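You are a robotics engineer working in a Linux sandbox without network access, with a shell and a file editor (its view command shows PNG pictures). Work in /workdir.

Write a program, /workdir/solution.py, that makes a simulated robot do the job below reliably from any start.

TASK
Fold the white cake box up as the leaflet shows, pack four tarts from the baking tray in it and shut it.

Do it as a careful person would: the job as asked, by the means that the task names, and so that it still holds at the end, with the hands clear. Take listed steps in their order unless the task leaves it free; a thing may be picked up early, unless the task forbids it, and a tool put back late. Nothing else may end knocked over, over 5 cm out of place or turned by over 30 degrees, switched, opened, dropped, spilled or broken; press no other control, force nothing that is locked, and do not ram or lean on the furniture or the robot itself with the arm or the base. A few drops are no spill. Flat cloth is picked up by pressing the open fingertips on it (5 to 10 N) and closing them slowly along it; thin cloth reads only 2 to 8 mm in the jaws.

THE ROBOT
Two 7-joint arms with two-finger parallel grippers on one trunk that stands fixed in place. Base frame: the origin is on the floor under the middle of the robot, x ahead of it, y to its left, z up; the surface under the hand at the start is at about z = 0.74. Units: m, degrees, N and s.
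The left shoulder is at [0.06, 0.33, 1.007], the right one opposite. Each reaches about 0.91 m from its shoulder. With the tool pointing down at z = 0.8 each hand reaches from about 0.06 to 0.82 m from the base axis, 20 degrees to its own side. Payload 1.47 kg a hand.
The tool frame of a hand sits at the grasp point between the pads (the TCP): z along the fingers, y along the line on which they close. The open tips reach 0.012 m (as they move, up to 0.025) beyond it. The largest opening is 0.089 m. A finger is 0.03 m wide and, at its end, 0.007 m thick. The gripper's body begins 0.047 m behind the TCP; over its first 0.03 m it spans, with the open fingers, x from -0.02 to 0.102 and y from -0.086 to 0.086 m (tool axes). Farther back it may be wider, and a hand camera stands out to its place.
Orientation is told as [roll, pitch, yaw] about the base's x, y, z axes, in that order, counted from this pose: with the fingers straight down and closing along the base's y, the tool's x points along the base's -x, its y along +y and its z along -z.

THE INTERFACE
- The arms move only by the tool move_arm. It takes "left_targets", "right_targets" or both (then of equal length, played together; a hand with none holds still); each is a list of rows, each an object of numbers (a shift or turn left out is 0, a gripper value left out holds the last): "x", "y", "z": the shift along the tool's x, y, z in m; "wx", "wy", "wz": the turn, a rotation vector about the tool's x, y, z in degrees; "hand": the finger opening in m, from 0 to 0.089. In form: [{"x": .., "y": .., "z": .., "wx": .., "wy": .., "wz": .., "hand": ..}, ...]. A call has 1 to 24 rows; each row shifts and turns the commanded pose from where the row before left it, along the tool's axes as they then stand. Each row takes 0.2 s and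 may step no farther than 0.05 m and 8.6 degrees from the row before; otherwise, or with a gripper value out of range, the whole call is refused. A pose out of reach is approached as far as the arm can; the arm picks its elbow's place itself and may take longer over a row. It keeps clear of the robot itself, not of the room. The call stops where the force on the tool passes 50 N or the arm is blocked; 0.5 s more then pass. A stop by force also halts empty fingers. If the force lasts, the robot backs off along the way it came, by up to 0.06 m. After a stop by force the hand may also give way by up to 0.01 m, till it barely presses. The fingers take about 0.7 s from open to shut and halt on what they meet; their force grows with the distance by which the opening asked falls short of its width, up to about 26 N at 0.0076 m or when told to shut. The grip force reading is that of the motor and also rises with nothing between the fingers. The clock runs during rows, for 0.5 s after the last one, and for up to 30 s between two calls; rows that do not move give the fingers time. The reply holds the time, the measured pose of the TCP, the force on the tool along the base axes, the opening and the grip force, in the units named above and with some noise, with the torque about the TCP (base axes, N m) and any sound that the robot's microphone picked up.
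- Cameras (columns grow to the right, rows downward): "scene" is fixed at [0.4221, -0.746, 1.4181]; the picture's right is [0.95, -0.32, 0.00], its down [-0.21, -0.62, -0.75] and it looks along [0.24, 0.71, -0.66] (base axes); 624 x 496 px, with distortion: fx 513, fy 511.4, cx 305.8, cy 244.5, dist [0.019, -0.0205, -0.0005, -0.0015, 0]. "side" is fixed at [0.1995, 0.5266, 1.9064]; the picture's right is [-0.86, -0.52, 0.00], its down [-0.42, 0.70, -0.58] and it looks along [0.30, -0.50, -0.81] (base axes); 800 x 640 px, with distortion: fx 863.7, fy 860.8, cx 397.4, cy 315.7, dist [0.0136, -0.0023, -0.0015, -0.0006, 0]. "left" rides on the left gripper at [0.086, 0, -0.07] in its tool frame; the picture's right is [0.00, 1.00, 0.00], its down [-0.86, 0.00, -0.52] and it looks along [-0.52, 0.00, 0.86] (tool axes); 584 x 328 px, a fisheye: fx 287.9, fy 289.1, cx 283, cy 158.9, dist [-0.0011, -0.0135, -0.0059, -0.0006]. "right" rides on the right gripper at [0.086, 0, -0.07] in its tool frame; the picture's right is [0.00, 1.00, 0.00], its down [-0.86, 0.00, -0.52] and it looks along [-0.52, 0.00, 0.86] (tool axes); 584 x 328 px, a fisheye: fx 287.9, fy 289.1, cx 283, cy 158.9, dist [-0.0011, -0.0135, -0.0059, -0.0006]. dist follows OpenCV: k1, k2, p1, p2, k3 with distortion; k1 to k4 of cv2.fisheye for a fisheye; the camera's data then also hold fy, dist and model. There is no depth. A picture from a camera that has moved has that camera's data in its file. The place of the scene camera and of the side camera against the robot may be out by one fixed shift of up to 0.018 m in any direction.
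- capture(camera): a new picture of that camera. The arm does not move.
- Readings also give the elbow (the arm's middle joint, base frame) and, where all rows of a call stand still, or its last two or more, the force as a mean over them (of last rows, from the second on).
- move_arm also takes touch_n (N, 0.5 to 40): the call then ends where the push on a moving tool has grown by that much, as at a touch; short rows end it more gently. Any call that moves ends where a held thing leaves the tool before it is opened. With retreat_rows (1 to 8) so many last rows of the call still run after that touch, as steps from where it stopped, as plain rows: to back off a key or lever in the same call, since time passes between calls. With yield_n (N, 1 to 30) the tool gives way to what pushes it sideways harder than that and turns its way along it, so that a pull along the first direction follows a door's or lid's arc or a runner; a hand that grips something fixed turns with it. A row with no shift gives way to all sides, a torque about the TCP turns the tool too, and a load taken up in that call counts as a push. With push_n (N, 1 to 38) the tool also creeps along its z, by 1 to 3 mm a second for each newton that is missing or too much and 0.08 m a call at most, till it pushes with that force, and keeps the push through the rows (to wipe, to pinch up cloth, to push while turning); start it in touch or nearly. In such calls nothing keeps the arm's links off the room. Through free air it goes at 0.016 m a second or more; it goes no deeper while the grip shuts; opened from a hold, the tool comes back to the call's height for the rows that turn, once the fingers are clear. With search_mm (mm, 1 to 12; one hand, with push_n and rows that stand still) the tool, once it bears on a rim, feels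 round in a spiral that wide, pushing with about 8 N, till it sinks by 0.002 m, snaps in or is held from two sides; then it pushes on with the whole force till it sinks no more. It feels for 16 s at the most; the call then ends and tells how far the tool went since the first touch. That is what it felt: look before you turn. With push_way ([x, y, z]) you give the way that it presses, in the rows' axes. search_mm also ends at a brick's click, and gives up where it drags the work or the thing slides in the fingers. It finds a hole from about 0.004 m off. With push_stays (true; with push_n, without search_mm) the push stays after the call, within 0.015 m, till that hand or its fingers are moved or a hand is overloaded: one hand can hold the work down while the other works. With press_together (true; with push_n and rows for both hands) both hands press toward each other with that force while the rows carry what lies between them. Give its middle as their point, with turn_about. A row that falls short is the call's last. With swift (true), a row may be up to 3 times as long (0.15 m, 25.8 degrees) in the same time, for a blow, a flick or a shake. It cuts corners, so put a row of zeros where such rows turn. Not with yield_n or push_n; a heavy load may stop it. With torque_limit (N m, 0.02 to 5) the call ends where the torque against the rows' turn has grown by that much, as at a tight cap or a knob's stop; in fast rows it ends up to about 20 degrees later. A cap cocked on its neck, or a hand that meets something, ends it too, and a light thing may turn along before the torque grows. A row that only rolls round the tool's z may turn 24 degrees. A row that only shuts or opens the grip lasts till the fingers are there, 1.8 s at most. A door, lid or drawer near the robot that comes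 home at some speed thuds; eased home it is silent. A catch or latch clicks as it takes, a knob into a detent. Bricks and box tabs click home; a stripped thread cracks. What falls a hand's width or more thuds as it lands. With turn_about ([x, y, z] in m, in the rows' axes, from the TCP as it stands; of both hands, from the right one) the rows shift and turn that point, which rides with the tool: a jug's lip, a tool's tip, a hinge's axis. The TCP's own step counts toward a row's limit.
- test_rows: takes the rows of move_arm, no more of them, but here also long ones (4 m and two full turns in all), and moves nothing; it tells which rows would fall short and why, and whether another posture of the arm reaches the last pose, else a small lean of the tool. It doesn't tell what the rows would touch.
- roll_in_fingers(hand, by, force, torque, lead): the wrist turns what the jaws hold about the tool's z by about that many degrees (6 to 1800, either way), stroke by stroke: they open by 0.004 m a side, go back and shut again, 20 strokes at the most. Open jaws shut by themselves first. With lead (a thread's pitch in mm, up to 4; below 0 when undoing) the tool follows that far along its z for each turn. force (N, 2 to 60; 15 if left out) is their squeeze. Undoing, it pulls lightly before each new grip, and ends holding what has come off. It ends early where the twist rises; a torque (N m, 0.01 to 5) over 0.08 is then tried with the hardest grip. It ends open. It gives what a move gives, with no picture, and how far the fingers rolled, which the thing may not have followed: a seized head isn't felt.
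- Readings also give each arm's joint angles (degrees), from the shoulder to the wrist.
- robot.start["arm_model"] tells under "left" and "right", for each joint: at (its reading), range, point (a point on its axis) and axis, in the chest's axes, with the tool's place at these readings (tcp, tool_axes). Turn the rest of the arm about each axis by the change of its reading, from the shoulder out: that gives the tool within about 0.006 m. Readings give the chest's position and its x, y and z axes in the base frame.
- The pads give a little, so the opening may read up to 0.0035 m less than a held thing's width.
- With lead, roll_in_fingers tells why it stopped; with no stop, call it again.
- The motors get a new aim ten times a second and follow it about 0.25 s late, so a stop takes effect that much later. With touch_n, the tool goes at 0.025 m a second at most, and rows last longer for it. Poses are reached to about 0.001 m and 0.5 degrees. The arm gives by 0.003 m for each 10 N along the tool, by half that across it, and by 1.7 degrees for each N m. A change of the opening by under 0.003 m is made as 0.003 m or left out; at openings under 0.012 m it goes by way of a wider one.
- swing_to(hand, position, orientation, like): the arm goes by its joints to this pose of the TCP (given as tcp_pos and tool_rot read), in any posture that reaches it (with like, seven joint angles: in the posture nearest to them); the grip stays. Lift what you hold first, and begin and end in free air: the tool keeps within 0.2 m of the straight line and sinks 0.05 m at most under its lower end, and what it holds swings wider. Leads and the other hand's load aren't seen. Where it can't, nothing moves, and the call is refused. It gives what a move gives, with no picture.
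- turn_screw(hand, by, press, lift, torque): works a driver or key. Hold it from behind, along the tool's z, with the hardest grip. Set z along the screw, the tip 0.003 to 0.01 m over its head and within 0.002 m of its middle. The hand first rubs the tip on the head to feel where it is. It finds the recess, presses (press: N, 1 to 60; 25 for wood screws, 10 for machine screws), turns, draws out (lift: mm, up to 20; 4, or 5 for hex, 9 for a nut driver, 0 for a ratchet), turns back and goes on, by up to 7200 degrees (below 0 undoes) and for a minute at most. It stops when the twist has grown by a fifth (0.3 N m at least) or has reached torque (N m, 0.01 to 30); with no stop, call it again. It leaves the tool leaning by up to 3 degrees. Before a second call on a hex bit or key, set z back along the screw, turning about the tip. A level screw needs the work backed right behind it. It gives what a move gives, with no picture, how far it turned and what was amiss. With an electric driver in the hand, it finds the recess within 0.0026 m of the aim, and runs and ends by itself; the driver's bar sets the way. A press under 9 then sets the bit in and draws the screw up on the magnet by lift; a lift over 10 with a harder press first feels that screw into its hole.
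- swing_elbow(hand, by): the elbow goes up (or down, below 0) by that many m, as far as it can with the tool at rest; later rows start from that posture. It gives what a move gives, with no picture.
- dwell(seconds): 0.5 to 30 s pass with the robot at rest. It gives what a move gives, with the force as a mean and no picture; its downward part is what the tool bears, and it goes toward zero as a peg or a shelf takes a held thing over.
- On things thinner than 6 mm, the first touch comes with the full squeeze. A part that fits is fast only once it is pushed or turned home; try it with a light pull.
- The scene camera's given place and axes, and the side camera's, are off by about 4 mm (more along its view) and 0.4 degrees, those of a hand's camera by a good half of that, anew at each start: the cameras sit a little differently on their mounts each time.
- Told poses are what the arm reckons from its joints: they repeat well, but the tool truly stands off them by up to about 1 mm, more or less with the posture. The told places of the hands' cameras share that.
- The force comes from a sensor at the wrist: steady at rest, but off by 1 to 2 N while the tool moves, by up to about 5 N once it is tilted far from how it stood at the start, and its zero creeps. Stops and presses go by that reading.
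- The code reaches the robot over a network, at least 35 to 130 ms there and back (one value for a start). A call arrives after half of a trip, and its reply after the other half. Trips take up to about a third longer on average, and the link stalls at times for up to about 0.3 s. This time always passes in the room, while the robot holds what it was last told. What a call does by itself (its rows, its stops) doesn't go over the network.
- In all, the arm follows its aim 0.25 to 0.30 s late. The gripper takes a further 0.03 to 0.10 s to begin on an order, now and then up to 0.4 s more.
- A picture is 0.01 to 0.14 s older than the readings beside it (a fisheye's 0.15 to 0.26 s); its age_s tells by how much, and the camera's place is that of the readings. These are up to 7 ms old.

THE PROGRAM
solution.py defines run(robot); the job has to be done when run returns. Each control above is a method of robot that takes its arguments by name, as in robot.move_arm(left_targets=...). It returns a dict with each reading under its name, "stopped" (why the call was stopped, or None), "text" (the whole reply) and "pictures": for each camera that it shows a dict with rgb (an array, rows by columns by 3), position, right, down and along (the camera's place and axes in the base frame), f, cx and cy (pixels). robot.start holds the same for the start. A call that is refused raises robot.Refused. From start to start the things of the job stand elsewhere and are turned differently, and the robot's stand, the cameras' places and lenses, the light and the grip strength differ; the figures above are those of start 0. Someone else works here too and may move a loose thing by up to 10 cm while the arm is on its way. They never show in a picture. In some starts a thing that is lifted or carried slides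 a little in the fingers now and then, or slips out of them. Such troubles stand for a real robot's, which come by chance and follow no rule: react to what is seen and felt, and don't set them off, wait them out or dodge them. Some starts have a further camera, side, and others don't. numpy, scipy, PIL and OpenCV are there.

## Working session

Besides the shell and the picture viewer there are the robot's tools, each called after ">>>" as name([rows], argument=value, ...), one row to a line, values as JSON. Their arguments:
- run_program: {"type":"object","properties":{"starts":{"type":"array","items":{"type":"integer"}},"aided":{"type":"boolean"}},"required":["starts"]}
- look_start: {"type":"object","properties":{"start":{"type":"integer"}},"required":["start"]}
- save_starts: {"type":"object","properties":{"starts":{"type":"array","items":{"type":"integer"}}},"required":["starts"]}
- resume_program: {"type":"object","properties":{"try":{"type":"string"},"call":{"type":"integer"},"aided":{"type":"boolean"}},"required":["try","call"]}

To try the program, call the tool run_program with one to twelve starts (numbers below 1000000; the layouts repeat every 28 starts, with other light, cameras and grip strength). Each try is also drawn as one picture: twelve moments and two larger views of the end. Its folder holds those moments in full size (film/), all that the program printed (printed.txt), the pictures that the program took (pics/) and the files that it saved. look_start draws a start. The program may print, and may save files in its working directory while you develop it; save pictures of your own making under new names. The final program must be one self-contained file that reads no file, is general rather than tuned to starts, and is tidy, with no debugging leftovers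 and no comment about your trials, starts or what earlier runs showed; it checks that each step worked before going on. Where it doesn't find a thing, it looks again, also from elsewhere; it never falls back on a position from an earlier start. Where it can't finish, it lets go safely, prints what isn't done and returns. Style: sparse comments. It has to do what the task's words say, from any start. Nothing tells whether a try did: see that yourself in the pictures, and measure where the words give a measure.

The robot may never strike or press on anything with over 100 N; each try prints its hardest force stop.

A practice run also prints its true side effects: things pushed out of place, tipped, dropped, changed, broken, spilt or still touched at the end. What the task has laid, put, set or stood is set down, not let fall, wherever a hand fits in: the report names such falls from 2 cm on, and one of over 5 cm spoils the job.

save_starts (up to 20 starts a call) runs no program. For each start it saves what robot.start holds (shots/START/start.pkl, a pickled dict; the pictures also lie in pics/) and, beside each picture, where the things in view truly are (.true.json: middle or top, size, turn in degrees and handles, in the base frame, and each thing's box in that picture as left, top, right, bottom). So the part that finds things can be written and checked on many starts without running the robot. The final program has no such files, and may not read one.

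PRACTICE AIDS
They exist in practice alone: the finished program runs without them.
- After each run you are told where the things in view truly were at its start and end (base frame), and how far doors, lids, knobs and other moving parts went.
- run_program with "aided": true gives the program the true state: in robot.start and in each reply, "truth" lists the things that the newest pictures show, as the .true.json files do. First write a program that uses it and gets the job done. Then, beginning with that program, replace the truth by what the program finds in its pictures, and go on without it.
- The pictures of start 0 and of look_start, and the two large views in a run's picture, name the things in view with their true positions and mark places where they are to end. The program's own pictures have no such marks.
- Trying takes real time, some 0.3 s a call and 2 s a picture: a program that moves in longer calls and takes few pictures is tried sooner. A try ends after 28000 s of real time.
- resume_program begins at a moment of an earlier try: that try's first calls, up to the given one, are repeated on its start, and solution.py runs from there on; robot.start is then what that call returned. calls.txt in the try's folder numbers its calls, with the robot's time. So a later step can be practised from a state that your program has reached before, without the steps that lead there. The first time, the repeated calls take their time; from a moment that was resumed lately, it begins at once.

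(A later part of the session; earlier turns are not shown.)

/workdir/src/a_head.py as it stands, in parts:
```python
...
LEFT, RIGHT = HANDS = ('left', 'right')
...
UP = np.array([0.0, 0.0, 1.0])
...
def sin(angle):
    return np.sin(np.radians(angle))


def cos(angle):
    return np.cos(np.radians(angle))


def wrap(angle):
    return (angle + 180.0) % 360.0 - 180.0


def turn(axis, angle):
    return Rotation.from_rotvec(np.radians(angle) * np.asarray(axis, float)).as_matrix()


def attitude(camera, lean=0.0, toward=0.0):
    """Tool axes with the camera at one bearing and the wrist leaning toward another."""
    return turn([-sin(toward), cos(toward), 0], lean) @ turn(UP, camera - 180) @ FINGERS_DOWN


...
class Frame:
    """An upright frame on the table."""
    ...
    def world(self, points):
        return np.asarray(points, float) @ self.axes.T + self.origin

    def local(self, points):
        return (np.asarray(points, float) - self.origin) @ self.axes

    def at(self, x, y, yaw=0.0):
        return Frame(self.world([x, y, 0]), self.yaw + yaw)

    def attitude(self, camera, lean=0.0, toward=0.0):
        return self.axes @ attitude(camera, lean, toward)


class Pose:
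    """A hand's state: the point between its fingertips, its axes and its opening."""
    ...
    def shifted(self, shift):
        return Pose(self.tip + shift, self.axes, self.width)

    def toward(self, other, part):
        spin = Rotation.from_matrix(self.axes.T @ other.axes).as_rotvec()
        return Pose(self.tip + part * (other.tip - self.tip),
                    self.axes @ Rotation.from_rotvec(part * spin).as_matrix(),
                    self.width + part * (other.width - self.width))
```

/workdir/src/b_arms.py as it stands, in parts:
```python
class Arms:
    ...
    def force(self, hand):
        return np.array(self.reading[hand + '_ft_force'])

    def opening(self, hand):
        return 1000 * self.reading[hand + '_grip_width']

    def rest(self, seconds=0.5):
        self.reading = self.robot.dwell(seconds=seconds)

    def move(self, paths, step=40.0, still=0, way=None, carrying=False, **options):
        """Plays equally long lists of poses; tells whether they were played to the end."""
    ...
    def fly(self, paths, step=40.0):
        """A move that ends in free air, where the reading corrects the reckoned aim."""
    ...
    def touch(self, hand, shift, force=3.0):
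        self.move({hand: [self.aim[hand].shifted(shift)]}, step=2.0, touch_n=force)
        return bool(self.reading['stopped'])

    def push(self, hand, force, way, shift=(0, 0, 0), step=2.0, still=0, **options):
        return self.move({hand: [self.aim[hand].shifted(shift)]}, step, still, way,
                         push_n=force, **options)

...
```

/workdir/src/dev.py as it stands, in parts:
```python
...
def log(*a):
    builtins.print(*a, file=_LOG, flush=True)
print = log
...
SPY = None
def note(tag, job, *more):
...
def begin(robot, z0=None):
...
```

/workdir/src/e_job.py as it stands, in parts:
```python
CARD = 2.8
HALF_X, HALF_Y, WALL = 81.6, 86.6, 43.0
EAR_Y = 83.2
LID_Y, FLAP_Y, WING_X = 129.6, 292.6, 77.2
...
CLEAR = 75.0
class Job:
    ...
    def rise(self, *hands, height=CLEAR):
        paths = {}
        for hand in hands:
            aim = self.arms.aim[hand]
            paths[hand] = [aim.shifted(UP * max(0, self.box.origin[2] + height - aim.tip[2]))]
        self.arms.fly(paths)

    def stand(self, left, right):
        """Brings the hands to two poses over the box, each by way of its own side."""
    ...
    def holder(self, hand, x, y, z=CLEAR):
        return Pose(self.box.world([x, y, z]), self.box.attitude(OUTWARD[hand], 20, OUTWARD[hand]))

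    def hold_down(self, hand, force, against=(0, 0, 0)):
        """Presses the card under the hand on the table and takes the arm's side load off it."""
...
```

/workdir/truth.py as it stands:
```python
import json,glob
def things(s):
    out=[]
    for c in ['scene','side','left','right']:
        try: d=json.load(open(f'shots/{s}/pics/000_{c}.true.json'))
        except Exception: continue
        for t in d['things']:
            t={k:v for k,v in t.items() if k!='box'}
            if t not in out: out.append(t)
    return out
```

>>> resume_program(try="020_start3", call=148, aided=true)

```text
start 3: the program ran to its end; ended at 267 s after 13 calls; force stops 0; side effects: tart box right back ear is still touched; tart box left back ear is still touched; picture: runs/021_start3/film.png
truly, at the start (base frame, m): white cake box middle [0.623, -0.069, 0.745], turned -179.0 degrees; tart middle [0.56, 0.241, 0.761], turned -6.0 degrees; white cake box inside top [0.623, -0.07, 0.747], turned -179.0 degrees; tart middle [0.658, 0.322, 0.761], turned 114.0 degrees; tart middle [0.569, 0.331, 0.761], turned 34.0 degrees; tart middle [0.649, 0.232, 0.761], turned 74.0 degrees; white cake box right side middle [0.52, -0.071, 0.745], turned to 0.0 degrees (shut 90.0, open 0.0); white cake box right front ear middle [0.518, 0.04, 0.745], turned to -0.0 degrees (shut 90.0, open 0.0); white cake box right back ear middle [0.522, -0.178, 0.745], turned to 0.0 degrees (shut 90.0, open 0.0); baking tray middle [0.609, 0.281, 0.748], turned -6.0 degrees; white cake box front wall middle [0.621, 0.04, 0.745], turned to -0.0 degrees (shut 90.0, open 0.0); white cake box wall top middle [0.621, 0.065, 0.745], turned to -0.0 degrees (shut 90.0, open 0.0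); white cake box inner wall middle [0.62, 0.089, 0.745], turned to 0.0 degrees (shut 90.0, open 0.0); white cake box back wall middle [0.625, -0.177, 0.745], turned to -0.0 degrees (shut 90.0, open 0.0); white cake box right lid wing middle [0.534, -0.284, 0.745], turned to 0.0 degrees (shut 90.0, open 0.0); white cake box left side middle [0.726, -0.067, 0.745], turned to 0.0 degrees (shut 90.0, open 0.0)
truly, at the end (base frame, m): white cake box middle [0.487, -0.173, 0.747], turned -178.0 degrees; tart middle [0.56, 0.241, 0.761], turned -6.0 degrees; white cake box inside top [0.487, -0.174, 0.748], turned -178.0 degrees; tart middle [0.658, 0.322, 0.761], turned 114.0 degrees; tart middle [0.569, 0.331, 0.761], turned 34.0 degrees; tart middle [0.649, 0.232, 0.761], turned 74.0 degrees; white cake box inner wall middle [0.484, -0.094, 0.772], turned to 107.7 degrees (shut 90.0, open 0.0); white cake box front wall middle [0.484, -0.086, 0.769], turned to 89.7 degrees (shut 90.0, open 0.0); white cake box wall top middle [0.484, -0.09, 0.792], turned to 70.0 degrees (shut 90.0, open 0.0); white cake box back wall middle [0.491, -0.281, 0.745], turned to 0.8 degrees (shut 90.0, open 0.0); white cake box right front ear middle [0.43, -0.091, 0.768], turned to 89.6 degrees (shut 90.0, open 0.0); white cake box left front ear middle [0.538, -0.088, 0.768], turned to 89.6 degrees (shut 90.0, open 0.0); white cake box left back ear middle [0.551, -0.267, 0.766], turned to 56.4 degrees (shut 90.0, open 0.0); white cake box right back ear middle [0.428, -0.274, 0.766], turned to 48.3 degrees (shut 90.0, open 0.0); white cake box lid middle [0.494, -0.384, 0.745], turned to -0.0 degrees (shut 90.0, open 0.0); white cake box right side middle [0.406, -0.176, 0.768], turned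 to 92.0 degrees (shut 90.0, open 0.0)
truly, parts that move: white cake box right side turns from 90 (shut) to 0 (open) degrees: 0 at the start, 0 to 92 on the way, 92 at the end; white cake box right front ear turns from 90 (shut) to 0 (open) degrees: -0 at the start, -0 to 89.6 on the way, 89.6 at the end; white cake box right back ear turns from 90 (shut) to 0 (open) degrees: 0 at the start, 0 to 50 on the way, 48.3 at the end; white cake box front wall turns from 90 (shut) to 0 (open) degrees: -0 at the start, -0 to 90.6 on the way, 89.7 at the end; white cake box wall top turns from 90 (shut) to 0 (open) degrees: -0 at the start, -0 to 98.8 on the way, 70 at the end; white cake box inner wall turns from 90 (shut) to 0 (open) degrees: 0 at the start, 0 to 107.9 on the way, 107.7 at the end; white cake box back wall turns from 90 (shut) to 0 (open) degrees: -0 at the start, -0 to 1.5 on the way, 0.8 at the end; white cake box right lid wing turns from 90 (shut) to 0 (open) degrees: 0 at the start, 0 to 0 on the way, 0 at the end
```

```bash
/workdir/L
```

```text
/workdir/runs/021_start3 00:20:12 calls 161
4 pinch L(-1.4,-73.0,20.5)F(0.3,-2.1,5.1)w32.4 R(-2.2,104.5,27.7)F(-0.3,1.1,7.5)w90.4 box(0,0,1,0,0) fw=91 iw=38 lbe=57 ls=92 rbe=49 rs=92 wt=97 1.6
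5 pinch L(-2.3,-77.8,12.2)F(0.9,-4.2,9.6)w26.4 box(0,0,1,0,0) iw=55 wt=99 4.9
6 pinch L(-2.3,-79.1,12.2)F(-1.2,-1.9,7.1)w23.7 box(0,0,1,0,0) iw=72 wt=88 12.2
7 pinch L(-2.4,-80.8,12.3)F(-0.7,-2.0,6.2)w17.2 box(0,0,1,0,0) fw=89 iw=89 wt=78 3.4
8 pinch L(-2.3,-82.4,12.5)F(-0.4,-2.3,6.3)w13.7 box(0,0,1,0,0) iw=101 wt=72 5.9
9 pinch L(-2.1,-82.8,12.5)F(-3.0,2.6,4.8)w12.7 box(0,0,1,0,0) iw=105 wt=70 16.1
10 pinch L(-1.4,-84.2,12.1)F(-0.7,-1.8,6.0)w11.2 box(0,0,1,0,0) iw=107 11.9
12 open L(1.1,-82.7,9.3)F(0.4,0.5,-0.1)w27.9 box(0,0,3,0,1) lfe=90 rfe=90
13 done box(0,0,3,0,1) 
190_scene.png 191_left.png 199_right.png 201_left.png 
```

```bash
cd /workdir && ./M 199 201
```

```text
(no output)
```

View /workdir/v/m.png

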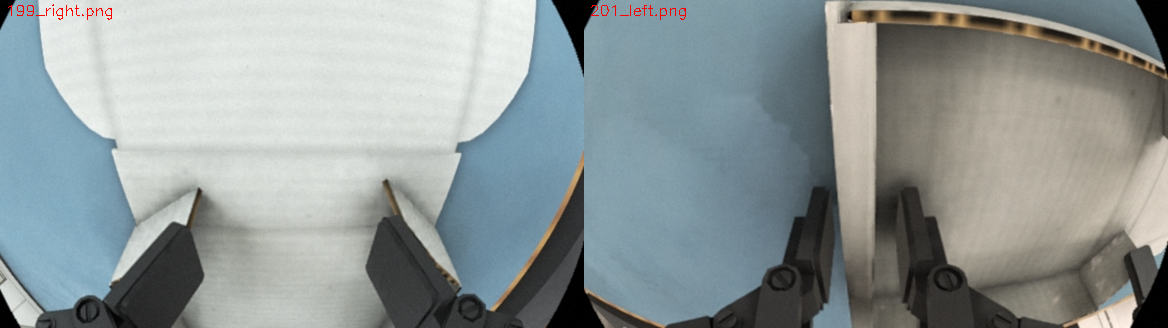

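```bash
cd /workdir && cat > e.py <<'E'
def run(robot):
    self=begin(robot,744); arms=self.arms
    SPY.capture(camera='left')
    crease = self.box.at(0, -HALF_Y, -90)
    self.rise(LEFT)
    arms.fly({LEFT:[Pose(crease.world([-4,0,60]),self.box.attitude(180))]})
    note('up', self)
    arms.touch(LEFT,-20*UP)
    for f in (8,14,20,28):
        arms.push(LEFT,f,-UP,still=4)
        note('press', self)
    self.rise(LEFT,height=110)
    note('off', self)
    self.rise(RIGHT,height=110)
    note('off', self)
    arms.rest(5)
    SPY.capture(camera='left')
    note('done', self)
    SPY.capture(camera='right')
E
./mk
```

```text
(no output)
```

>>> resume_program(try="021_start3", call=160, aided=true)

```text
start 3: the program ran to its end; ended at 289 s after 16 calls; force stops 0; side effects: none; picture: runs/022_start3/film.png
truly, at the start (base frame, m): white cake box middle [0.623, -0.069, 0.745], turned -179.0 degrees; tart middle [0.56, 0.241, 0.761], turned -6.0 degrees; white cake box inside top [0.623, -0.07, 0.747], turned -179.0 degrees; tart middle [0.658, 0.322, 0.761], turned 114.0 degrees; tart middle [0.569, 0.331, 0.761], turned 34.0 degrees; tart middle [0.649, 0.232, 0.761], turned 74.0 degrees; white cake box right side middle [0.52, -0.071, 0.745], turned to 0.0 degrees (shut 90.0, open 0.0); white cake box right front ear middle [0.518, 0.04, 0.745], turned to -0.0 degrees (shut 90.0, open 0.0); white cake box right back ear middle [0.522, -0.178, 0.745], turned to 0.0 degrees (shut 90.0, open 0.0); baking tray middle [0.609, 0.281, 0.748], turned -6.0 degrees; white cake box front wall middle [0.621, 0.04, 0.745], turned to -0.0 degrees (shut 90.0, open 0.0); white cake box wall top middle [0.621, 0.065, 0.745], turned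 to -0.0 degrees (shut 90.0, open 0.0); white cake box inner wall middle [0.62, 0.089, 0.745], turned to 0.0 degrees (shut 90.0, open 0.0); white cake box back wall middle [0.625, -0.177, 0.745], turned to -0.0 degrees (shut 90.0, open 0.0); white cake box right lid wing middle [0.534, -0.284, 0.745], turned to 0.0 degrees (shut 90.0, open 0.0); white cake box left side middle [0.726, -0.067, 0.745], turned to 0.0 degrees (shut 90.0, open 0.0)
truly, at the end (base frame, m): white cake box middle [0.489, -0.174, 0.745], turned -178.0 degrees; tart middle [0.56, 0.241, 0.761], turned -6.0 degrees; white cake box inside top [0.489, -0.176, 0.747], turned -178.0 degrees; tart middle [0.658, 0.322, 0.761], turned 114.0 degrees; tart middle [0.649, 0.232, 0.761], turned 74.0 degrees; white cake box wall top middle [0.486, -0.091, 0.79], turned to 70.5 degrees (shut 90.0, open 0.0); white cake box inner wall middle [0.486, -0.096, 0.77], turned to 105.5 degrees (shut 90.0, open 0.0); white cake box front wall middle [0.486, -0.088, 0.767], turned to 89.4 degrees (shut 90.0, open 0.0); white cake box right front ear middle [0.431, -0.093, 0.768], turned to 89.5 degrees (shut 90.0, open 0.0); white cake box right back ear middle [0.43, -0.274, 0.768], turned to 53.4 degrees (shut 90.0, open 0.0); white cake box left back ear middle [0.552, -0.268, 0.766], turned to 57.4 degrees (shut 90.0, open 0.0); white cake box back wall middle [0.493, -0.283, 0.745], turned to -0.0 degrees (shut 90.0, open 0.0); white cake box right side middle [0.407, -0.177, 0.767], turned to 88.1 degrees (shut 90.0, open 0.0); white cake box left side middle [0.569, -0.171, 0.767], turned to 91.8 degrees (shut 90.0, open 0.0); white cake box lid middle [0.496, -0.386, 0.745], turned to 0.0 degrees (shut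 90.0, open 0.0); white cake box right lid wing middle [0.403, -0.392, 0.746], turned to 0.0 degrees (shut 90.0, open 0.0)
truly, parts that move: white cake box right side turns from 90 (shut) to 0 (open) degrees: 0 at the start, 0 to 92 on the way, 88.1 at the end; white cake box right front ear turns from 90 (shut) to 0 (open) degrees: -0 at the start, -0 to 90 on the way, 89.5 at the end; white cake box right back ear turns from 90 (shut) to 0 (open) degrees: 0 at the start, 0 to 53.4 on the way, 53.4 at the end; white cake box front wall turns from 90 (shut) to 0 (open) degrees: -0 at the start, -0 to 90.6 on the way, 89.4 at the end; white cake box wall top turns from 90 (shut) to 0 (open) degrees: -0 at the start, -0 to 98.8 on the way, 70.5 at the end; white cake box inner wall turns from 90 (shut) to 0 (open) degrees: 0 at the start, 0 to 107.9 on the way, 105.5 at the end; white cake box back wall turns from 90 (shut) to 0 (open) degrees: -0 at the start, -0 to 1.2 on the way, -0 at the end; white cake box right lid wing turns from 90 (shut) to 0 (open) degrees: 0 at the start, 0 to 0 on the way, 0 at the end
```

```bash
/workdir/L
```

```text
/workdir/runs/022_start3 00:22:46 calls 176
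   ! 5 stopped in row 3 (right hand): the held thing left the tool; the commanded pose is now the measured one
6 up L(0.1,-82.0,59.6)F(0.3,0.3,0.1) R(-1.3,105.1,26.8)F(1.9,1.2,7.6)w88.4 box(0,0,3,0,1) fw=90 iw=107 lbe=57 lfe=90 rbe=39 rfe=90 rs=91 wt=70
8 press L(-0.0,-82.9,47.5)F(2.9,-2.7,8.2) box(-0,-1,1,0,0) rs=88
9 press L(-0.1,-82.6,47.1)F(5.2,-4.9,13.7) box(0,0,1,0,0) 
10 press L(-0.3,-82.4,47.1)F(7.6,-7.4,20.1) box(0,0,1,0,0) 
11 press L(-2.1,-80.9,47.1)F(8.1,-8.0,27.9) box(-2,1,1,0,0) iw=105 lbe=58
12 off L(-0.2,-82.3,91.6)F(0.2,0.2,-0.2) box(-2,1,3,0,1) ls=92
13 off R(-0.6,104.6,105.4)F(-0.4,-0.3,-0.3)w88.8 box(-2,1,1,0,0) rbe=53
15 done box(-2,1,1,0,0) 
205_scene.png 206_left.png 219_left.png 220_right.png 
```

```bash
cd /workdir && cat > e.py <<'E'
def run(robot):
    self=begin(robot,744); arms=self.arms
    SPY.capture(camera='left')
    crease = self.box.at(0, -HALF_Y, -90)
    P=lambda u,z,w: Pose(crease.world([u,0,z]),self.box.attitude(180),w)
    arms.fly({LEFT:[P(-4,60,30),P(-4,8,30)]},20)
    note('up', self)
    arms.move({LEFT:[P(-4,8,14),P(-4,8,0)]},still=5)
    note('pinch', self, arms.reading['left_grip_force'])
    arms.move({LEFT:[P(-4,8,30)]},still=1)
    note('open', self)
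    self.rise(LEFT)
    arms.fly({LEFT:[P(-4,60,0)]})
    arms.touch(LEFT,-20*UP)
    for f in (8,14,20):
        arms.push(LEFT,f,-UP,still=4)
        note('press', self)
    self.rise(LEFT,height=110)
    note('off', self)
    arms.rest(5)
    SPY.capture(camera='left')
    note('done', self)
    SPY.capture(camera='right')
E
./mk
```

```text
(no output)
```

>>> resume_program(try="022_start3", call=174, aided=true)

```text
start 3: the program ran to its end; ended at 313 s after 16 calls; force stops 0; side effects: none; picture: runs/023_start3/film.png
truly, at the start (base frame, m): white cake box middle [0.623, -0.069, 0.745], turned -179.0 degrees; tart middle [0.56, 0.241, 0.761], turned -6.0 degrees; white cake box inside top [0.623, -0.07, 0.747], turned -179.0 degrees; tart middle [0.658, 0.322, 0.761], turned 114.0 degrees; tart middle [0.569, 0.331, 0.761], turned 34.0 degrees; tart middle [0.649, 0.232, 0.761], turned 74.0 degrees; white cake box right side middle [0.52, -0.071, 0.745], turned to 0.0 degrees (shut 90.0, open 0.0); white cake box right front ear middle [0.518, 0.04, 0.745], turned to -0.0 degrees (shut 90.0, open 0.0); white cake box right back ear middle [0.522, -0.178, 0.745], turned to 0.0 degrees (shut 90.0, open 0.0); baking tray middle [0.609, 0.281, 0.748], turned -6.0 degrees; white cake box front wall middle [0.621, 0.04, 0.745], turned to -0.0 degrees (shut 90.0, open 0.0); white cake box wall top middle [0.621, 0.065, 0.745], turned to -0.0 degrees (shut 90.0, open 0.0); white cake box inner wall middle [0.62, 0.089, 0.745], turned to 0.0 degrees (shut 90.0, open 0.0); white cake box back wall middle [0.625, -0.177, 0.745], turned to -0.0 degrees (shut 90.0, open 0.0); white cake box right lid wing middle [0.534, -0.284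, 0.745], turned to 0.0 degrees (shut 90.0, open 0.0); white cake box left side middle [0.726, -0.067, 0.745], turned to 0.0 degrees (shut 90.0, open 0.0)
truly, at the end (base frame, m): white cake box middle [0.489, -0.177, 0.746], turned -178.0 degrees; tart middle [0.56, 0.241, 0.761], turned -6.0 degrees; white cake box inside top [0.489, -0.178, 0.747], turned -178.0 degrees; tart middle [0.658, 0.322, 0.761], turned 114.0 degrees; tart middle [0.649, 0.232, 0.761], turned 74.0 degrees; white cake box wall top middle [0.486, -0.093, 0.789], turned to 85.2 degrees (shut 90.0, open 0.0); white cake box inner wall middle [0.486, -0.097, 0.768], turned to 93.9 degrees (shut 90.0, open 0.0); white cake box front wall middle [0.486, -0.09, 0.767], turned to 89.3 degrees (shut 90.0, open 0.0); white cake box right front ear middle [0.431, -0.095, 0.768], turned to 89.5 degrees (shut 90.0, open 0.0); white cake box left front ear middle [0.541, -0.092, 0.768], turned to 89.5 degrees (shut 90.0, open 0.0); white cake box right back ear middle [0.429, -0.276, 0.767], turned to 53.5 degrees (shut 90.0, open 0.0); white cake box left back ear middle [0.553, -0.271, 0.767], turned to 57.4 degrees (shut 90.0, open 0.0); white cake box back wall middle [0.492, -0.285, 0.746], turned to -0.0 degrees (shut 90.0, open 0.0); white cake box right side middle [0.407, -0.179, 0.767], turned to 88.9 degrees (shut 90.0, open 0.0); white cake box left side middle [0.571, -0.174, 0.767], turned to 88.9 degrees (shut 90.0, open 0.0); white cake box lid middle [0.495, -0.388, 0.745], turned to 0.0 degrees (shut 90.0, open 0.0)
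truly, parts that move: white cake box right side turns from 90 (shut) to 0 (open) degrees: 0 at the start, 0 to 92 on the way, 88.9 at the end; white cake box right front ear turns from 90 (shut) to 0 (open) degrees: -0 at the start, -0 to 90.9 on the way, 89.5 at the end; white cake box right back ear turns from 90 (shut) to 0 (open) degrees: 0 at the start, 0 to 53.5 on the way, 53.5 at the end; white cake box front wall turns from 90 (shut) to 0 (open) degrees: -0 at the start, -0 to 90.7 on the way, 89.3 at the end; white cake box wall top turns from 90 (shut) to 0 (open) degrees: -0 at the start, -0 to 85.2 on the way, 85.2 at the end; white cake box inner wall turns from 90 (shut) to 0 (open) degrees: 0 at the start, 0 to 108.7 on the way, 93.9 at the end; white cake box back wall turns from 90 (shut) to 0 (open) degrees: -0 at the start, -0.1 to 1.2 on the way, -0 at the end; white cake box right lid wing turns from 90 (shut) to 0 (open) degrees: 0 at the start, 0 to 0 on the way, 0 at the end
```

```bash
/workdir/L
```

```text
/workdir/runs/023_start3 00:26:08 calls 190
4 up L(0.2,-83.2,7.9)F(0.0,0.4,0.0)w30.4 R(1.6,103.5,104.8)F(-0.5,0.0,-0.3)w88.8 box(0,0,1,0,0) fw=89 iw=106 lbe=57 lfe=90 ls=92 rbe=53 rfe=90 rs=88 wt=70
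5 pinch box(1,2,2,0,0) iw=109 ls=88 27.7
6 open box(1,2,2,0,0) iw=106 wt=72
   ! 10 heard: click, click
10 press L(-0.5,-81.0,46.6)F(2.1,-1.0,8.7) box(0,3,1,0,0) iw=98 wt=81
11 press L(-0.7,-80.1,46.4)F(4.5,-2.4,14.9) box(0,3,1,0,0) 
12 press L(-0.8,-79.8,46.0)F(7.1,-4.8,21.1) box(0,3,1,0,0) iw=94 wt=85
13 off L(-0.2,-82.3,97.0)F(0.2,0.4,0.0) box(0,3,2,0,0) 
15 done box(0,3,2,0,0) 
222_scene.png 223_left.png 236_left.png 237_right.png 
```

```bash
cd /workdir && ./M 236 237; ls v | head -80
```

```text
a.jpg
m.png
sc0.jpg
sc1.jpg
```

View /workdir/v/m.png

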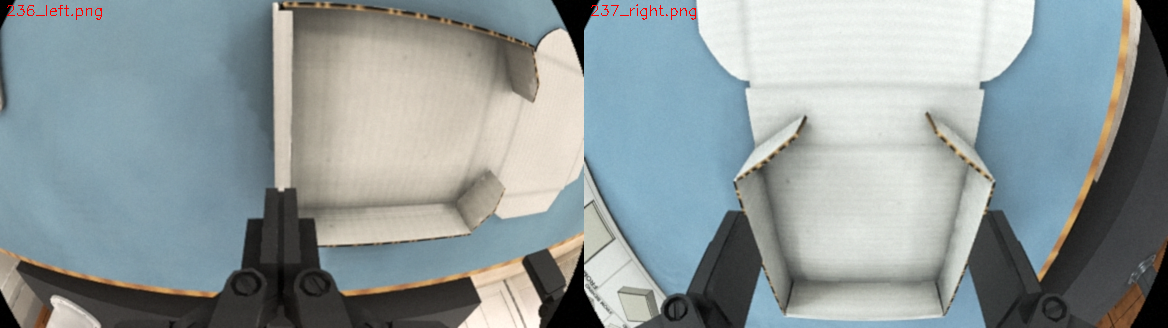

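```bash
cd /workdir && cat > e.py <<'E'
def run(robot):
    self=begin(robot,744); arms=self.arms
    SPY.capture(camera='left')
    axes=self.box.attitude(90)
    def pose(side,i,o,z=16): return Pose(self.box.world([side*(HALF_X-i),EAR_Y+o,z]),axes)
    self.stand(self.holder(LEFT,0,-35),pose(1,20,48,CLEAR))
    self.hold_down(LEFT,15)
    self.locate()
    for side in (1,-1):
        arms.fly({RIGHT:[pose(side,20,48,CLEAR),pose(side,20,48)]})
        for p in ((34,20),(36,0),(30,-25),(20,-38),(16,-40),(13,-40)):
            arms.move({RIGHT:[pose(side,*p)]},8); note('ear',self)
        arms.fly({RIGHT:[pose(side,30,-25),pose(side,36,0),pose(side,34,30),pose(side,34,30,CLEAR)]},15); note('done',self)
    self.rise(LEFT)
    note('done', self)
    SPY.capture(camera='right')
E
./mk
```

```text
(no output)
```

>>> resume_program(try="023_start3", call=188, aided=true)

```text
start 3: the program ran to its end; ended at 348 s after 26 calls; force stops 0; side effects: none; picture: runs/024_start3/film.png
truly, at the start (base frame, m): white cake box middle [0.623, -0.069, 0.745], turned -179.0 degrees; tart middle [0.56, 0.241, 0.761], turned -6.0 degrees; white cake box inside top [0.623, -0.07, 0.747], turned -179.0 degrees; tart middle [0.658, 0.322, 0.761], turned 114.0 degrees; tart middle [0.569, 0.331, 0.761], turned 34.0 degrees; tart middle [0.649, 0.232, 0.761], turned 74.0 degrees; white cake box right side middle [0.52, -0.071, 0.745], turned to 0.0 degrees (shut 90.0, open 0.0); white cake box right front ear middle [0.518, 0.04, 0.745], turned to -0.0 degrees (shut 90.0, open 0.0); white cake box right back ear middle [0.522, -0.178, 0.745], turned to 0.0 degrees (shut 90.0, open 0.0); baking tray middle [0.609, 0.281, 0.748], turned -6.0 degrees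; white cake box front wall middle [0.621, 0.04, 0.745], turned to -0.0 degrees (shut 90.0, open 0.0); white cake box wall top middle [0.621, 0.065, 0.745], turned to -0.0 degrees (shut 90.0, open 0.0); white cake box inner wall middle [0.62, 0.089, 0.745], turned to 0.0 degrees (shut 90.0, open 0.0); white cake box back wall middle [0.625, -0.177, 0.745], turned to -0.0 degrees (shut 90.0, open 0.0); white cake box right lid wing middle [0.534, -0.284, 0.745], turned to 0.0 degrees (shut 90.0, open 0.0); white cake box left side middle [0.726, -0.067, 0.745], turned to 0.0 degrees (shut 90.0, open 0.0)
truly, at the end (base frame, m): white cake box middle [0.493, -0.177, 0.745], turned -176.0 degrees; tart middle [0.56, 0.241, 0.761], turned -6.0 degrees; white cake box inside top [0.493, -0.179, 0.747], turned -176.0 degrees; white cake box wall top middle [0.488, -0.094, 0.789], turned to 85.1 degrees (shut 90.0, open 0.0); white cake box inner wall middle [0.488, -0.098, 0.768], turned to 93.9 degrees (shut 90.0, open 0.0); white cake box front wall middle [0.488, -0.09, 0.767], turned to 89.3 degrees (shut 90.0, open 0.0); white cake box left back ear middle [0.556, -0.254, 0.767], turned to 95.8 degrees (shut 90.0, open 0.0); white cake box right front ear middle [0.433, -0.097, 0.768], turned to 89.5 degrees (shut 90.0, open 0.0); white cake box back wall middle [0.5, -0.285, 0.745], turned to 0.0 degrees (shut 90.0, open 0.0); white cake box right side middle [0.411, -0.182, 0.767], turned to 88.7 degrees (shut 90.0, open 0.0); white cake box left side middle [0.575, -0.172, 0.767], turned to 88.7 degrees (shut 90.0, open 0.0); white cake box right back ear middle [0.441, -0.262, 0.767], turned to 95.0 degrees (shut 90.0, open 0.0); white cake box lid middle [0.507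, -0.388, 0.745], turned to -0.0 degrees (shut 90.0, open 0.0); white cake box left lid wing middle [0.6, -0.385, 0.746], turned to 0.0 degrees (shut 90.0, open 0.0); white cake box right lid wing middle [0.414, -0.397, 0.746], turned to 0.0 degrees (shut 90.0, open 0.0); white cake box lid flap middle [0.513, -0.486, 0.745], turned to 0.0 degrees (shut 90.0, open 0.0)
truly, parts that move: white cake box right side turns from 90 (shut) to 0 (open) degrees: 0 at the start, 0 to 88.9 on the way, 88.7 at the end; white cake box right front ear turns from 90 (shut) to 0 (open) degrees: -0 at the start, -0 to 90.9 on the way, 89.5 at the end; white cake box right back ear turns from 90 (shut) to 0 (open) degrees: 0 at the start, 0 to 172 on the way, 95 at the end; white cake box front wall turns from 90 (shut) to 0 (open) degrees: -0 at the start, -0 to 90.7 on the way, 89.3 at the end; white cake box wall top turns from 90 (shut) to 0 (open) degrees: -0 at the start, -0 to 85.2 on the way, 85.1 at the end; white cake box inner wall turns from 90 (shut) to 0 (open) degrees: 0 at the start, 0 to 108.7 on the way, 93.9 at the end; white cake box back wall turns from 90 (shut) to 0 (open) degrees: -0 at the start, -0.1 to -0 on the way, 0 at the end; white cake box right lid wing turns from 90 (shut) to 0 (open) degrees: 0 at the start, 0 to 0 on the way, 0 at the end
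```

```bash
/workdir/L
```

```text
/workdir/runs/024_start3 00:30:19 calls 214
8 hold L(-0.4,-35.3,7.8)F(2.0,-0.5,14.6) R(61.9,131.4,75.1)F(-0.1,0.1,-0.2) box(0,0,1,0,0) fw=89 iw=94 lbe=57 ls=89 rbe=54 rfe=90 rs=89 wt=85
10 ear R(47.6,102.6,16.6)F(-0.2,0.3,-0.1) box(0,0,1,0,0) rbe=86
11 ear R(45.2,83.2,15.9)F(-0.2,0.5,0.2) box(0,0,1,0,0) rbe=119
12 ear R(51.4,58.5,16.5)F(-0.3,0.8,0.2) box(0,0,1,0,0) rbe=153
13 ear R(61.3,45.3,15.9)F(-1.1,0.4,-0.6) box(0,0,1,0,0) rbe=172
14 ear R(63.1,44.3,16.8)F(-4.5,1.8,-0.9) box(1,-0,1,-1,0) 
15 ear R(65.0,43.5,17.4)F(-5.7,1.4,-0.3) box(2,-0,1,-2,0) 
16 done R(47.5,113.6,75.6)F(-0.1,0.0,-0.4) box(2,-0,1,-2,0) rbe=95
18 ear R(-47.2,103.2,15.1)F(0.0,0.0,0.0) box(2,-0,1,-2,0) lbe=88
19 ear R(-45.3,82.7,15.8)F(0.5,0.3,-0.1) box(2,-0,1,-2,0) lbe=128
20 ear R(-51.1,57.6,15.5)F(0.1,0.3,-0.2) box(2,-0,1,-2,0) lbe=162
21 ear R(-60.5,45.7,16.0)F(3.1,1.7,0.9) box(0,0,1,-1,0) lbe=172
22 ear L(-2.0,-35.3,7.6)F(1.0,-1.2,15.1) R(-63.6,43.8,15.9)F(4.7,1.6,2.2) box(-2,0,1,1,0) 
23 ear R(-66.5,42.8,16.1)F(5.5,0.5,2.1) box(-5,0,1,2,0) 
24 done R(-47.4,112.9,74.4)F(-0.1,-0.4,0.0) box(-5,0,1,2,0) lbe=96
25 done L(1.3,-37.4,63.4)F(0.1,0.6,-0.1) box(-4,0,1,2,0) 
239_scene.png 240_left.png 264_right.png 
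```

```bash
cd /workdir && python3 - <<'E'
s=open('src/a_head.py').read()
s=s.replace('''    def toward(self, other, part):''','''    def opened(self, width):
        return Pose(self.tip, self.axes, width)

    def turned(self, pivot, axis, angle):
        spin = turn(axis, angle)
        return Pose(pivot + spin @ (self.tip - pivot), spin @ self.axes, self.width)

    def arc(self, pivot, axis, angle):
        angles = np.linspace(0, angle, int(abs(angle) / 5) + 2)[1:]
        return [self.turned(pivot, axis, a) for a in angles]

    def toward(self, other, part):''')
open('src/a_head.py','w').write(s)
E
cat >> src/e_job.py <<'E'

    def grip_front(self, hand):
        arms = self.arms
        grip = Pose(self.box.world([0, -EAR_Y, 14]), self.box.attitude(180), 40)
        arms.fly({hand: [grip.shifted(70 * UP)]})
        arms.fly({hand: [grip]}, 20)
        arms.move({hand: [grip.opened(0)]}, still=2)
        note('grip', self)
        return grip.opened(0)

    def fold_back(self):
        arms = self.arms
        self.rise(*HANDS, height=100)
        arms.fly({LEFT: [Pose(self.box.world([0, -300, 200]), self.box.attitude(-90))]})
        grip = self.grip_front(RIGHT)
        up = grip.arc(self.box.world([0, HALF_Y, 0]), self.box.axes[:, 0], -90)
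        for i in range(0,len(up),5):
            arms.move({RIGHT: up[i:i+5]})
            note('tilt', self)
        SPY.capture(camera='scene')
        arms.move({RIGHT: up[::-1] + [grip]})
        note('back', self)
        arms.move({RIGHT: [grip.opened(40)]})
        self.rise(RIGHT, height=100)
        note('done', self)

    def on_lid(self, x, along, slope):
        return self.box.world([x, HALF_Y + along * cos(slope), CARD / 2 + along * sin(slope)])

    def fold_wing(self, side, slope):
        arms = self.arms
        axis = self.box.axes @ [0, cos(slope), sin(slope)]
        grip = Pose(self.on_lid(side * (WING_X + 24), 168, slope), self.box.attitude(180, 90 - slope, 90), 60)
        arms.fly({RIGHT: [grip.shifted(100 * axis)]})
        arms.fly({RIGHT: [grip]}, 20)
        note('at', self)
        arms.move({RIGHT: [grip.opened(0)]}, still=2)
        note('grip', self)
        arc = grip.opened(0).arc(self.on_lid(side * WING_X, 0, slope), axis, -side * 100)
        for i in range(0,len(arc),7):
            arms.move({RIGHT: arc[i:i+7]})
            note('wing', self)
        arms.move({RIGHT: [arc[-5], arc[-9], arc[-9].opened(24)]})
        arms.fly({RIGHT: [arms.aim[RIGHT].shifted(100 * axis)]})
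        note('done', self)

    def fold_flap(self, slope):
        arms = self.arms
        axis = self.box.axes @ [0, cos(slope), sin(slope)]
        grip = Pose(self.on_lid(0, 216, slope), self.box.attitude(180, 90 - slope, 90), 70)
        arms.fly({RIGHT: [grip.shifted(55 * axis), grip]}, 20)
        note('at', self)
        arms.move({RIGHT: [grip.opened(0)]}, still=2)
        note('grip', self)
        arc = grip.opened(0).arc(self.on_lid(0, 206, slope), self.box.axes[:, 0], 105)
        for i in range(0,len(arc),6):
            arms.move({RIGHT: arc[i:i+6]})
            note('flap', self)
        arms.move({RIGHT: [arc[-5], arc[-9], arc[-9].opened(30)]})
        arms.fly({RIGHT: [arms.aim[RIGHT].shifted(-60 * arms.aim[RIGHT].axes[:, 2])]})
        note('done', self)
E
cat > e.py <<'E'
def run(robot):
    self=begin(robot,744); arms=self.arms
    self.fold_back()
    self.locate()
    SPY.capture(camera='scene')
    slope=SPY.T['back wall']['now']+0.7*SPY.T['lid']['now']; log(slope)
    self.rise(RIGHT,height=230)
    arms.fly({RIGHT:[Pose(self.on_lid(100,280,slope)+20*UP,self.box.attitude(180,90-slope,90),60)]})
    arms.fly({LEFT:[self.holder(LEFT,0,-40)]})
    self.hold_down(LEFT,20)
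    self.locate()
    SPY.capture(camera='right')
    self.fold_wing(1,slope)
    self.fold_wing(-1,slope)
    self.fold_flap(slope)
    self.rise(LEFT)
    note('done', self)
    SPY.capture(camera='right');SPY.capture(camera='scene')
E
./mk
```

```text
(no output)
```

>>> resume_program(try="024_start3", call=213, aided=true)

```text
start 3: the program ran to its end; ended at 438 s after 51 calls; force stops 0; side effects: none; picture: runs/025_start3/film.png
truly, at the start (base frame, m): white cake box middle [0.623, -0.069, 0.745], turned -179.0 degrees; tart middle [0.56, 0.241, 0.761], turned -6.0 degrees; white cake box inside top [0.623, -0.07, 0.747], turned -179.0 degrees; tart middle [0.658, 0.322, 0.761], turned 114.0 degrees; tart middle [0.569, 0.331, 0.761], turned 34.0 degrees; tart middle [0.649, 0.232, 0.761], turned 74.0 degrees; white cake box right side middle [0.52, -0.071, 0.745], turned to 0.0 degrees (shut 90.0, open 0.0); white cake box right front ear middle [0.518, 0.04, 0.745], turned to -0.0 degrees (shut 90.0, open 0.0); white cake box right back ear middle [0.522, -0.178, 0.745], turned to 0.0 degrees (shut 90.0, open 0.0); baking tray middle [0.609, 0.281, 0.748], turned -6.0 degrees; white cake box front wall middle [0.621, 0.04, 0.745], turned to -0.0 degrees (shut 90.0, open 0.0); white cake box wall top middle [0.621, 0.065, 0.745], turned to -0.0 degrees (shut 90.0, open 0.0); white cake box inner wall middle [0.62, 0.089, 0.745], turned to 0.0 degrees (shut 90.0, open 0.0); white cake box back wall middle [0.625, -0.177, 0.745], turned to -0.0 degrees (shut 90.0, open 0.0); white cake box right lid wing middle [0.534, -0.284, 0.745], turned to 0.0 degrees (shut 90.0, open 0.0); white cake box left side middle [0.726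, -0.067, 0.745], turned to 0.0 degrees (shut 90.0, open 0.0)
truly, at the end (base frame, m): white cake box middle [0.493, -0.176, 0.745], turned -176.0 degrees; tart middle [0.56, 0.241, 0.761], turned -6.0 degrees; white cake box inside top [0.494, -0.177, 0.747], turned -176.0 degrees; white cake box wall top middle [0.488, -0.092, 0.789], turned to 84.5 degrees (shut 90.0, open 0.0); white cake box inner wall middle [0.488, -0.096, 0.768], turned to 94.5 degrees (shut 90.0, open 0.0); white cake box front wall middle [0.487, -0.089, 0.767], turned to 89.3 degrees (shut 90.0, open 0.0); white cake box lid flap middle [0.512, -0.444, 0.864], turned to 51.9 degrees (shut 90.0, open 0.0); white cake box right front ear middle [0.433, -0.096, 0.768], turned to 89.5 degrees (shut 90.0, open 0.0); white cake box left front ear middle [0.542, -0.089, 0.768], turned to 89.5 degrees (shut 90.0, open 0.0); white cake box right side middle [0.412, -0.181, 0.767], turned to 88.8 degrees (shut 90.0, open 0.0); white cake box left side middle [0.575, -0.17, 0.767], turned to 88.8 degrees (shut 90.0, open 0.0); white cake box lid middle [0.507, -0.37, 0.807], turned to -0.4 degrees (shut 90.0, open 0.0); white cake box right back ear middle [0.442, -0.261, 0.767], turned to 93.9 degrees (shut 90.0, open 0.0); white cake box left back ear middle [0.557, -0.253, 0.767], turned to 94.7 degrees (shut 90.0, open 0.0); white cake box left lid wing middle [0.594, -0.361, 0.819], turned to 49.1 degrees (shut 90.0, open 0.0); white cake box right lid wing middle [0.419, -0.373, 0.819], turned to 49.3 degrees (shut 90.0, open 0.0)
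truly, parts that move: white cake box right side turns from 90 (shut) to 0 (open) degrees: 0 at the start, 0 to 88.9 on the way, 88.8 at the end; white cake box right front ear turns from 90 (shut) to 0 (open) degrees: -0 at the start, -0 to 90 on the way, 89.5 at the end; white cake box right back ear turns from 90 (shut) to 0 (open) degrees: 0 at the start, 0 to 172 on the way, 93.9 at the end; white cake box front wall turns from 90 (shut) to 0 (open) degrees: -0 at the start, -0 to 90.6 on the way, 89.3 at the end; white cake box wall top turns from 90 (shut) to 0 (open) degrees: -0 at the start, -0 to 85.7 on the way, 84.5 at the end; white cake box inner wall turns from 90 (shut) to 0 (open) degrees: 0 at the start, 0 to 95.6 on the way, 94.5 at the end; white cake box back wall turns from 90 (shut) to 0 (open) degrees: -0 at the start, -0 to 88.7 on the way, 29.9 at the end; white cake box right lid wing turns from 90 (shut) to 0 (open) degrees: 0 at the start, 0 to 99.7 on the way, 49.3 at the end
```

```bash
/workdir/L
```

```text
/workdir/runs/025_start3 00:35:17 calls 264
7 grip L(-0.6,-299.3,199.8)F(0.3,0.7,0.2) R(-0.2,-83.1,13.8)F(-0.4,-0.3,0.0)w9.6 box(-1,0,2,0,0) fw=90 iw=95 lbe=96 lfe=90 ls=89 rbe=95 rfe=90 rs=89 wt=86
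8 tilt R(-0.3,-63.4,82.0)F(-1.0,-1.0,0.9)w9.6 box(-0,9,40,0,22) bw=14 l=8
9 tilt R(-0.5,-18.3,135.2)F(0.1,-1.3,1.5)w9.6 box(-1,32,68,0,45) bw=39 l=6
10 tilt R(-0.5,44.4,165.6)F(0.7,-1.7,1.4)w9.6 box(-1,62,83,0,69) bw=69 l=1
11 tilt R(-0.2,99.8,171.6)F(1.2,-1.4,4.5)w9.6 box(0,90,88,0,89) bw=89
13 back R(-0.9,-83.7,13.8)F(-0.3,-0.1,0.4)w9.6 box(-1,-1,2,0,0) bw=30
15 done R(-0.0,-84.2,100.1)F(-0.2,-0.1,0.1)w39.3 box(-1,-1,1,0,0) 
29.9
22 hold L(-0.0,-39.6,7.8)F(3.0,-0.1,19.7) R(100.8,328.6,161.4)F(-0.5,-1.2,-0.9)w60.5 box(0,0,1,0,0) 
23 ease box(0,0,1,0,0) 
26 at R(101.3,231.3,85.7)F(-0.4,-1.2,-0.8)w60.5 box(0,0,1,0,0) l=-1
27 grip R(100.6,232.9,85.2)F(-1.9,-0.5,0.1)w2.9 box(0,0,1,0,0) 
28 wing R(97.0,226.1,96.8)F(-0.1,-0.2,-0.5)w3.2 box(0,0,1,0,0) rlw=33
29 wing R(86.9,221.7,104.8)F(0.6,0.2,0.3)w3.2 box(0,0,1,0,0) rlw=66
30 wing R(73.0,221.3,105.9)F(1.9,-0.3,0.0)w3.2 box(0,1,1,0,0) lf=-20 rlw=100
32 done R(88.3,307.9,153.1)F(-0.4,-1.4,-0.8)w24.1 box(0,1,1,0,0) lf=-6
34 at R(-101.7,232.0,85.4)F(-0.8,-0.9,-0.7)w59.5 box(0,1,1,0,0) 
35 grip box(0,1,1,0,0) 
36 wing R(-97.3,226.3,97.1)F(-2.7,0.6,-0.2)w3.2 box(0,1,1,0,0) llw=33
37 wing R(-86.9,221.5,105.3)F(-1.5,0.6,-0.2)w3.2 box(0,1,1,0,0) llw=66
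38 wing R(-73.0,221.3,105.9)F(-2.1,0.6,-0.1)w3.2 box(0,1,1,0,0) llw=100
40 done R(-88.0,308.3,153.5)F(-0.4,-1.1,-1.1)w24.1 box(0,1,1,0,0) 
41 at R(0.3,273.5,109.0)F(-0.2,-1.2,-1.1)w69.9 box(0,1,1,0,0) rlw=49
42 grip box(0,1,1,0,0) lf=-0
43 flap R(-0.2,270.5,113.4)F(-0.1,-0.1,0.3)w2.9 box(0,1,1,0,0) llw=49 l=1 lf=27
44 flap R(-0.0,266.0,114.7)F(-0.8,1.6,1.9)w2.9 box(0,1,1,0,0) lf=56
45 flap R(0.2,261.3,113.7)F(-0.1,3.1,2.9)w2.9 box(0,1,1,0,0) lf=85
46 flap R(0.2,258.8,111.2)F(0.4,4.0,3.6)w2.9 box(0,1,1,0,0) lf=105
48 done R(0.0,256.2,174.3)F(-0.1,-0.2,0.2)w30.0 box(0,1,1,0,0) lf=52
49 done L(4.2,-42.7,59.3)F(0.2,0.9,-0.1) box(1,-0,1,0,0) l=-0
268_scene.png 278_scene.png 282_scene.png 290_right.png 319_right.png 320_scene.png 
```

```bash
cd /workdir && ./M 278 282 290 319 320
```

```text
(no output)
```

View /workdir/v/m.png

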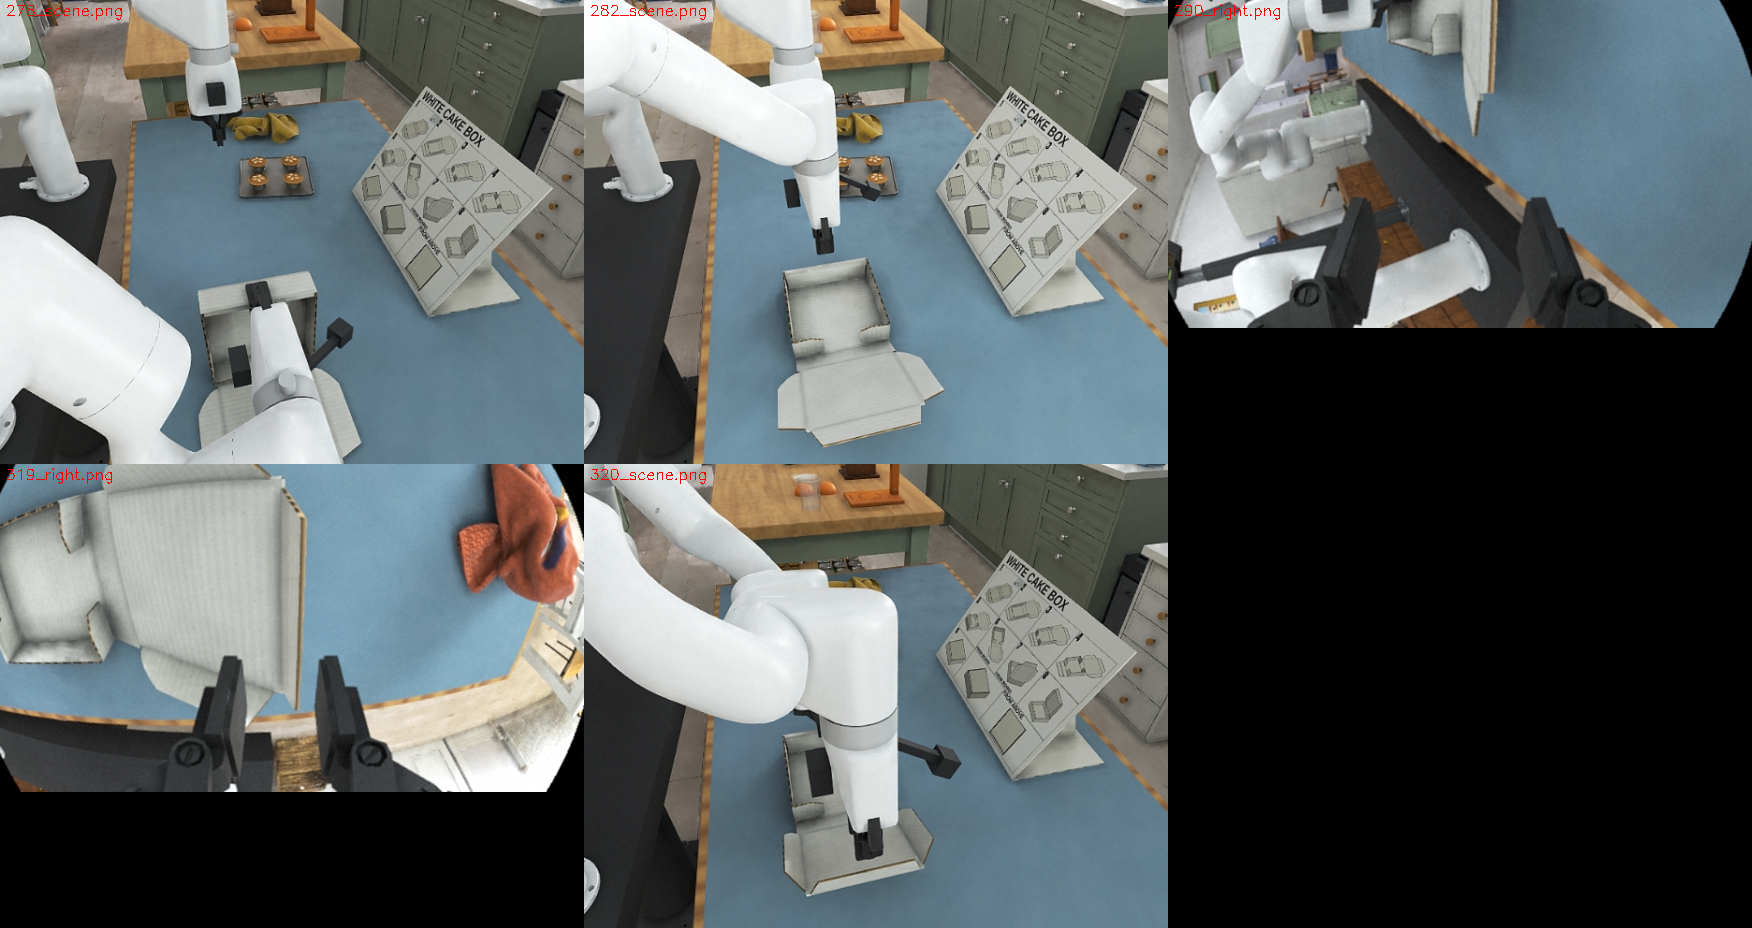

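```bash
cd /workdir && cat >> src/e_job.py <<'E'

    def turn_box(self, goal):
        arms = self.arms
        self.rise(*HANDS, height=110)
        arms.fly({RIGHT: [Pose([350, -450, self.box.origin[2] + 260], attitude(-90))]})
        self.locate()
        grip = self.grip_front(LEFT)
        start = self.box
        path = []
        for part in np.linspace(0, 1, 17)[1:]:
            frame = Frame(start.origin + part * (goal.origin - start.origin),
                          start.yaw + part * wrap(goal.yaw - start.yaw))
            path.append(Pose(frame.world(start.local(grip.tip)), frame.attitude(180)))
        arms.move({LEFT: path})
        self.box = goal
        note('turned', self)
        arms.move({LEFT: [path[-1].opened(40)]})
        self.rise(LEFT, height=100)
        note('done', self)
E
cat > e.py <<'E'
def run(robot):
    self=begin(robot,744); arms=self.arms
    self.turn_box(Frame([460,-130,744],-90))
    arms.fly({LEFT:[Pose([560,250,900],attitude(-45),68)]})
    SPY.capture(camera='left')
    tarts=[1000*np.array(t['centre']) for t in SPY.tarts]; log(SPY.tarts[0])
    for t,w,(x,y) in zip(tarts,(52.5,51.5,50.5,49),((33,35),(-33,35),(33,-31),(-33,-31))):
        g=Pose([t[0],t[1],744+4+9],attitude(-45),68)
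        arms.fly({LEFT:[g.shifted(70*UP)]})
        SPY.capture(camera='left')
        arms.fly({LEFT:[g]},20)
        f0=arms.force(LEFT)
        arms.move({LEFT:[g.opened(60),g.opened(w+3.5),g.opened(w)]},still=3)
        note('grip',self,arms.reading['left_grip_force'],arms.opening(LEFT))
        SPY.capture(camera='left')
        arms.move({LEFT:[g.opened(w).shifted(70*UP)]},15,still=3,carrying=True)
        note('lift',self,arms.reading['left_grip_force'],arms.force(LEFT)-f0,[t['centre'][2] for t in SPY.tarts])
        p=Pose(self.box.world([x,y,2.8+9+0.5]),attitude(-45),w)
        arms.move({LEFT:[p.shifted(70*UP)]},30,carrying=True)
        arms.move({LEFT:[p]},12,still=1,carrying=True)
        note('set',self)
        arms.move({LEFT:[p.opened(60)]},still=1)
        arms.fly({LEFT:[p.opened(60).shifted(75*UP)]},20)
    SPY.capture(camera='left')
    log([self.box.local(1000*np.array(t['centre'])).round() for t in SPY.tarts])
E
./mk; python3 - <<'E'
import sys; sys.path.insert(0,'/workdir')
import os; os.chdir('/workdir')
from truth import things
import numpy as np
for s in range(28):
    T=[t for t in things(s) if t['name']=='tart']
    print(s,int(1000*max(np.hypot(t['centre'][0]-.06,t['centre'][1]-.33) for t in T)),end='; ')
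E
```

```text
0 659; 1 589; 2 626; 3 598; 4 673; 5 747; 6 650; 7 622; 8 635; 9 680; 10 593; 11 697; 12 683; 13 638; 14 710; 15 718; 16 707; 17 683; 18 718; 19 649; 20 714; 21 656; 22 666; 23 665; 24 724; 25 626; 26 639; 27 716; 
```

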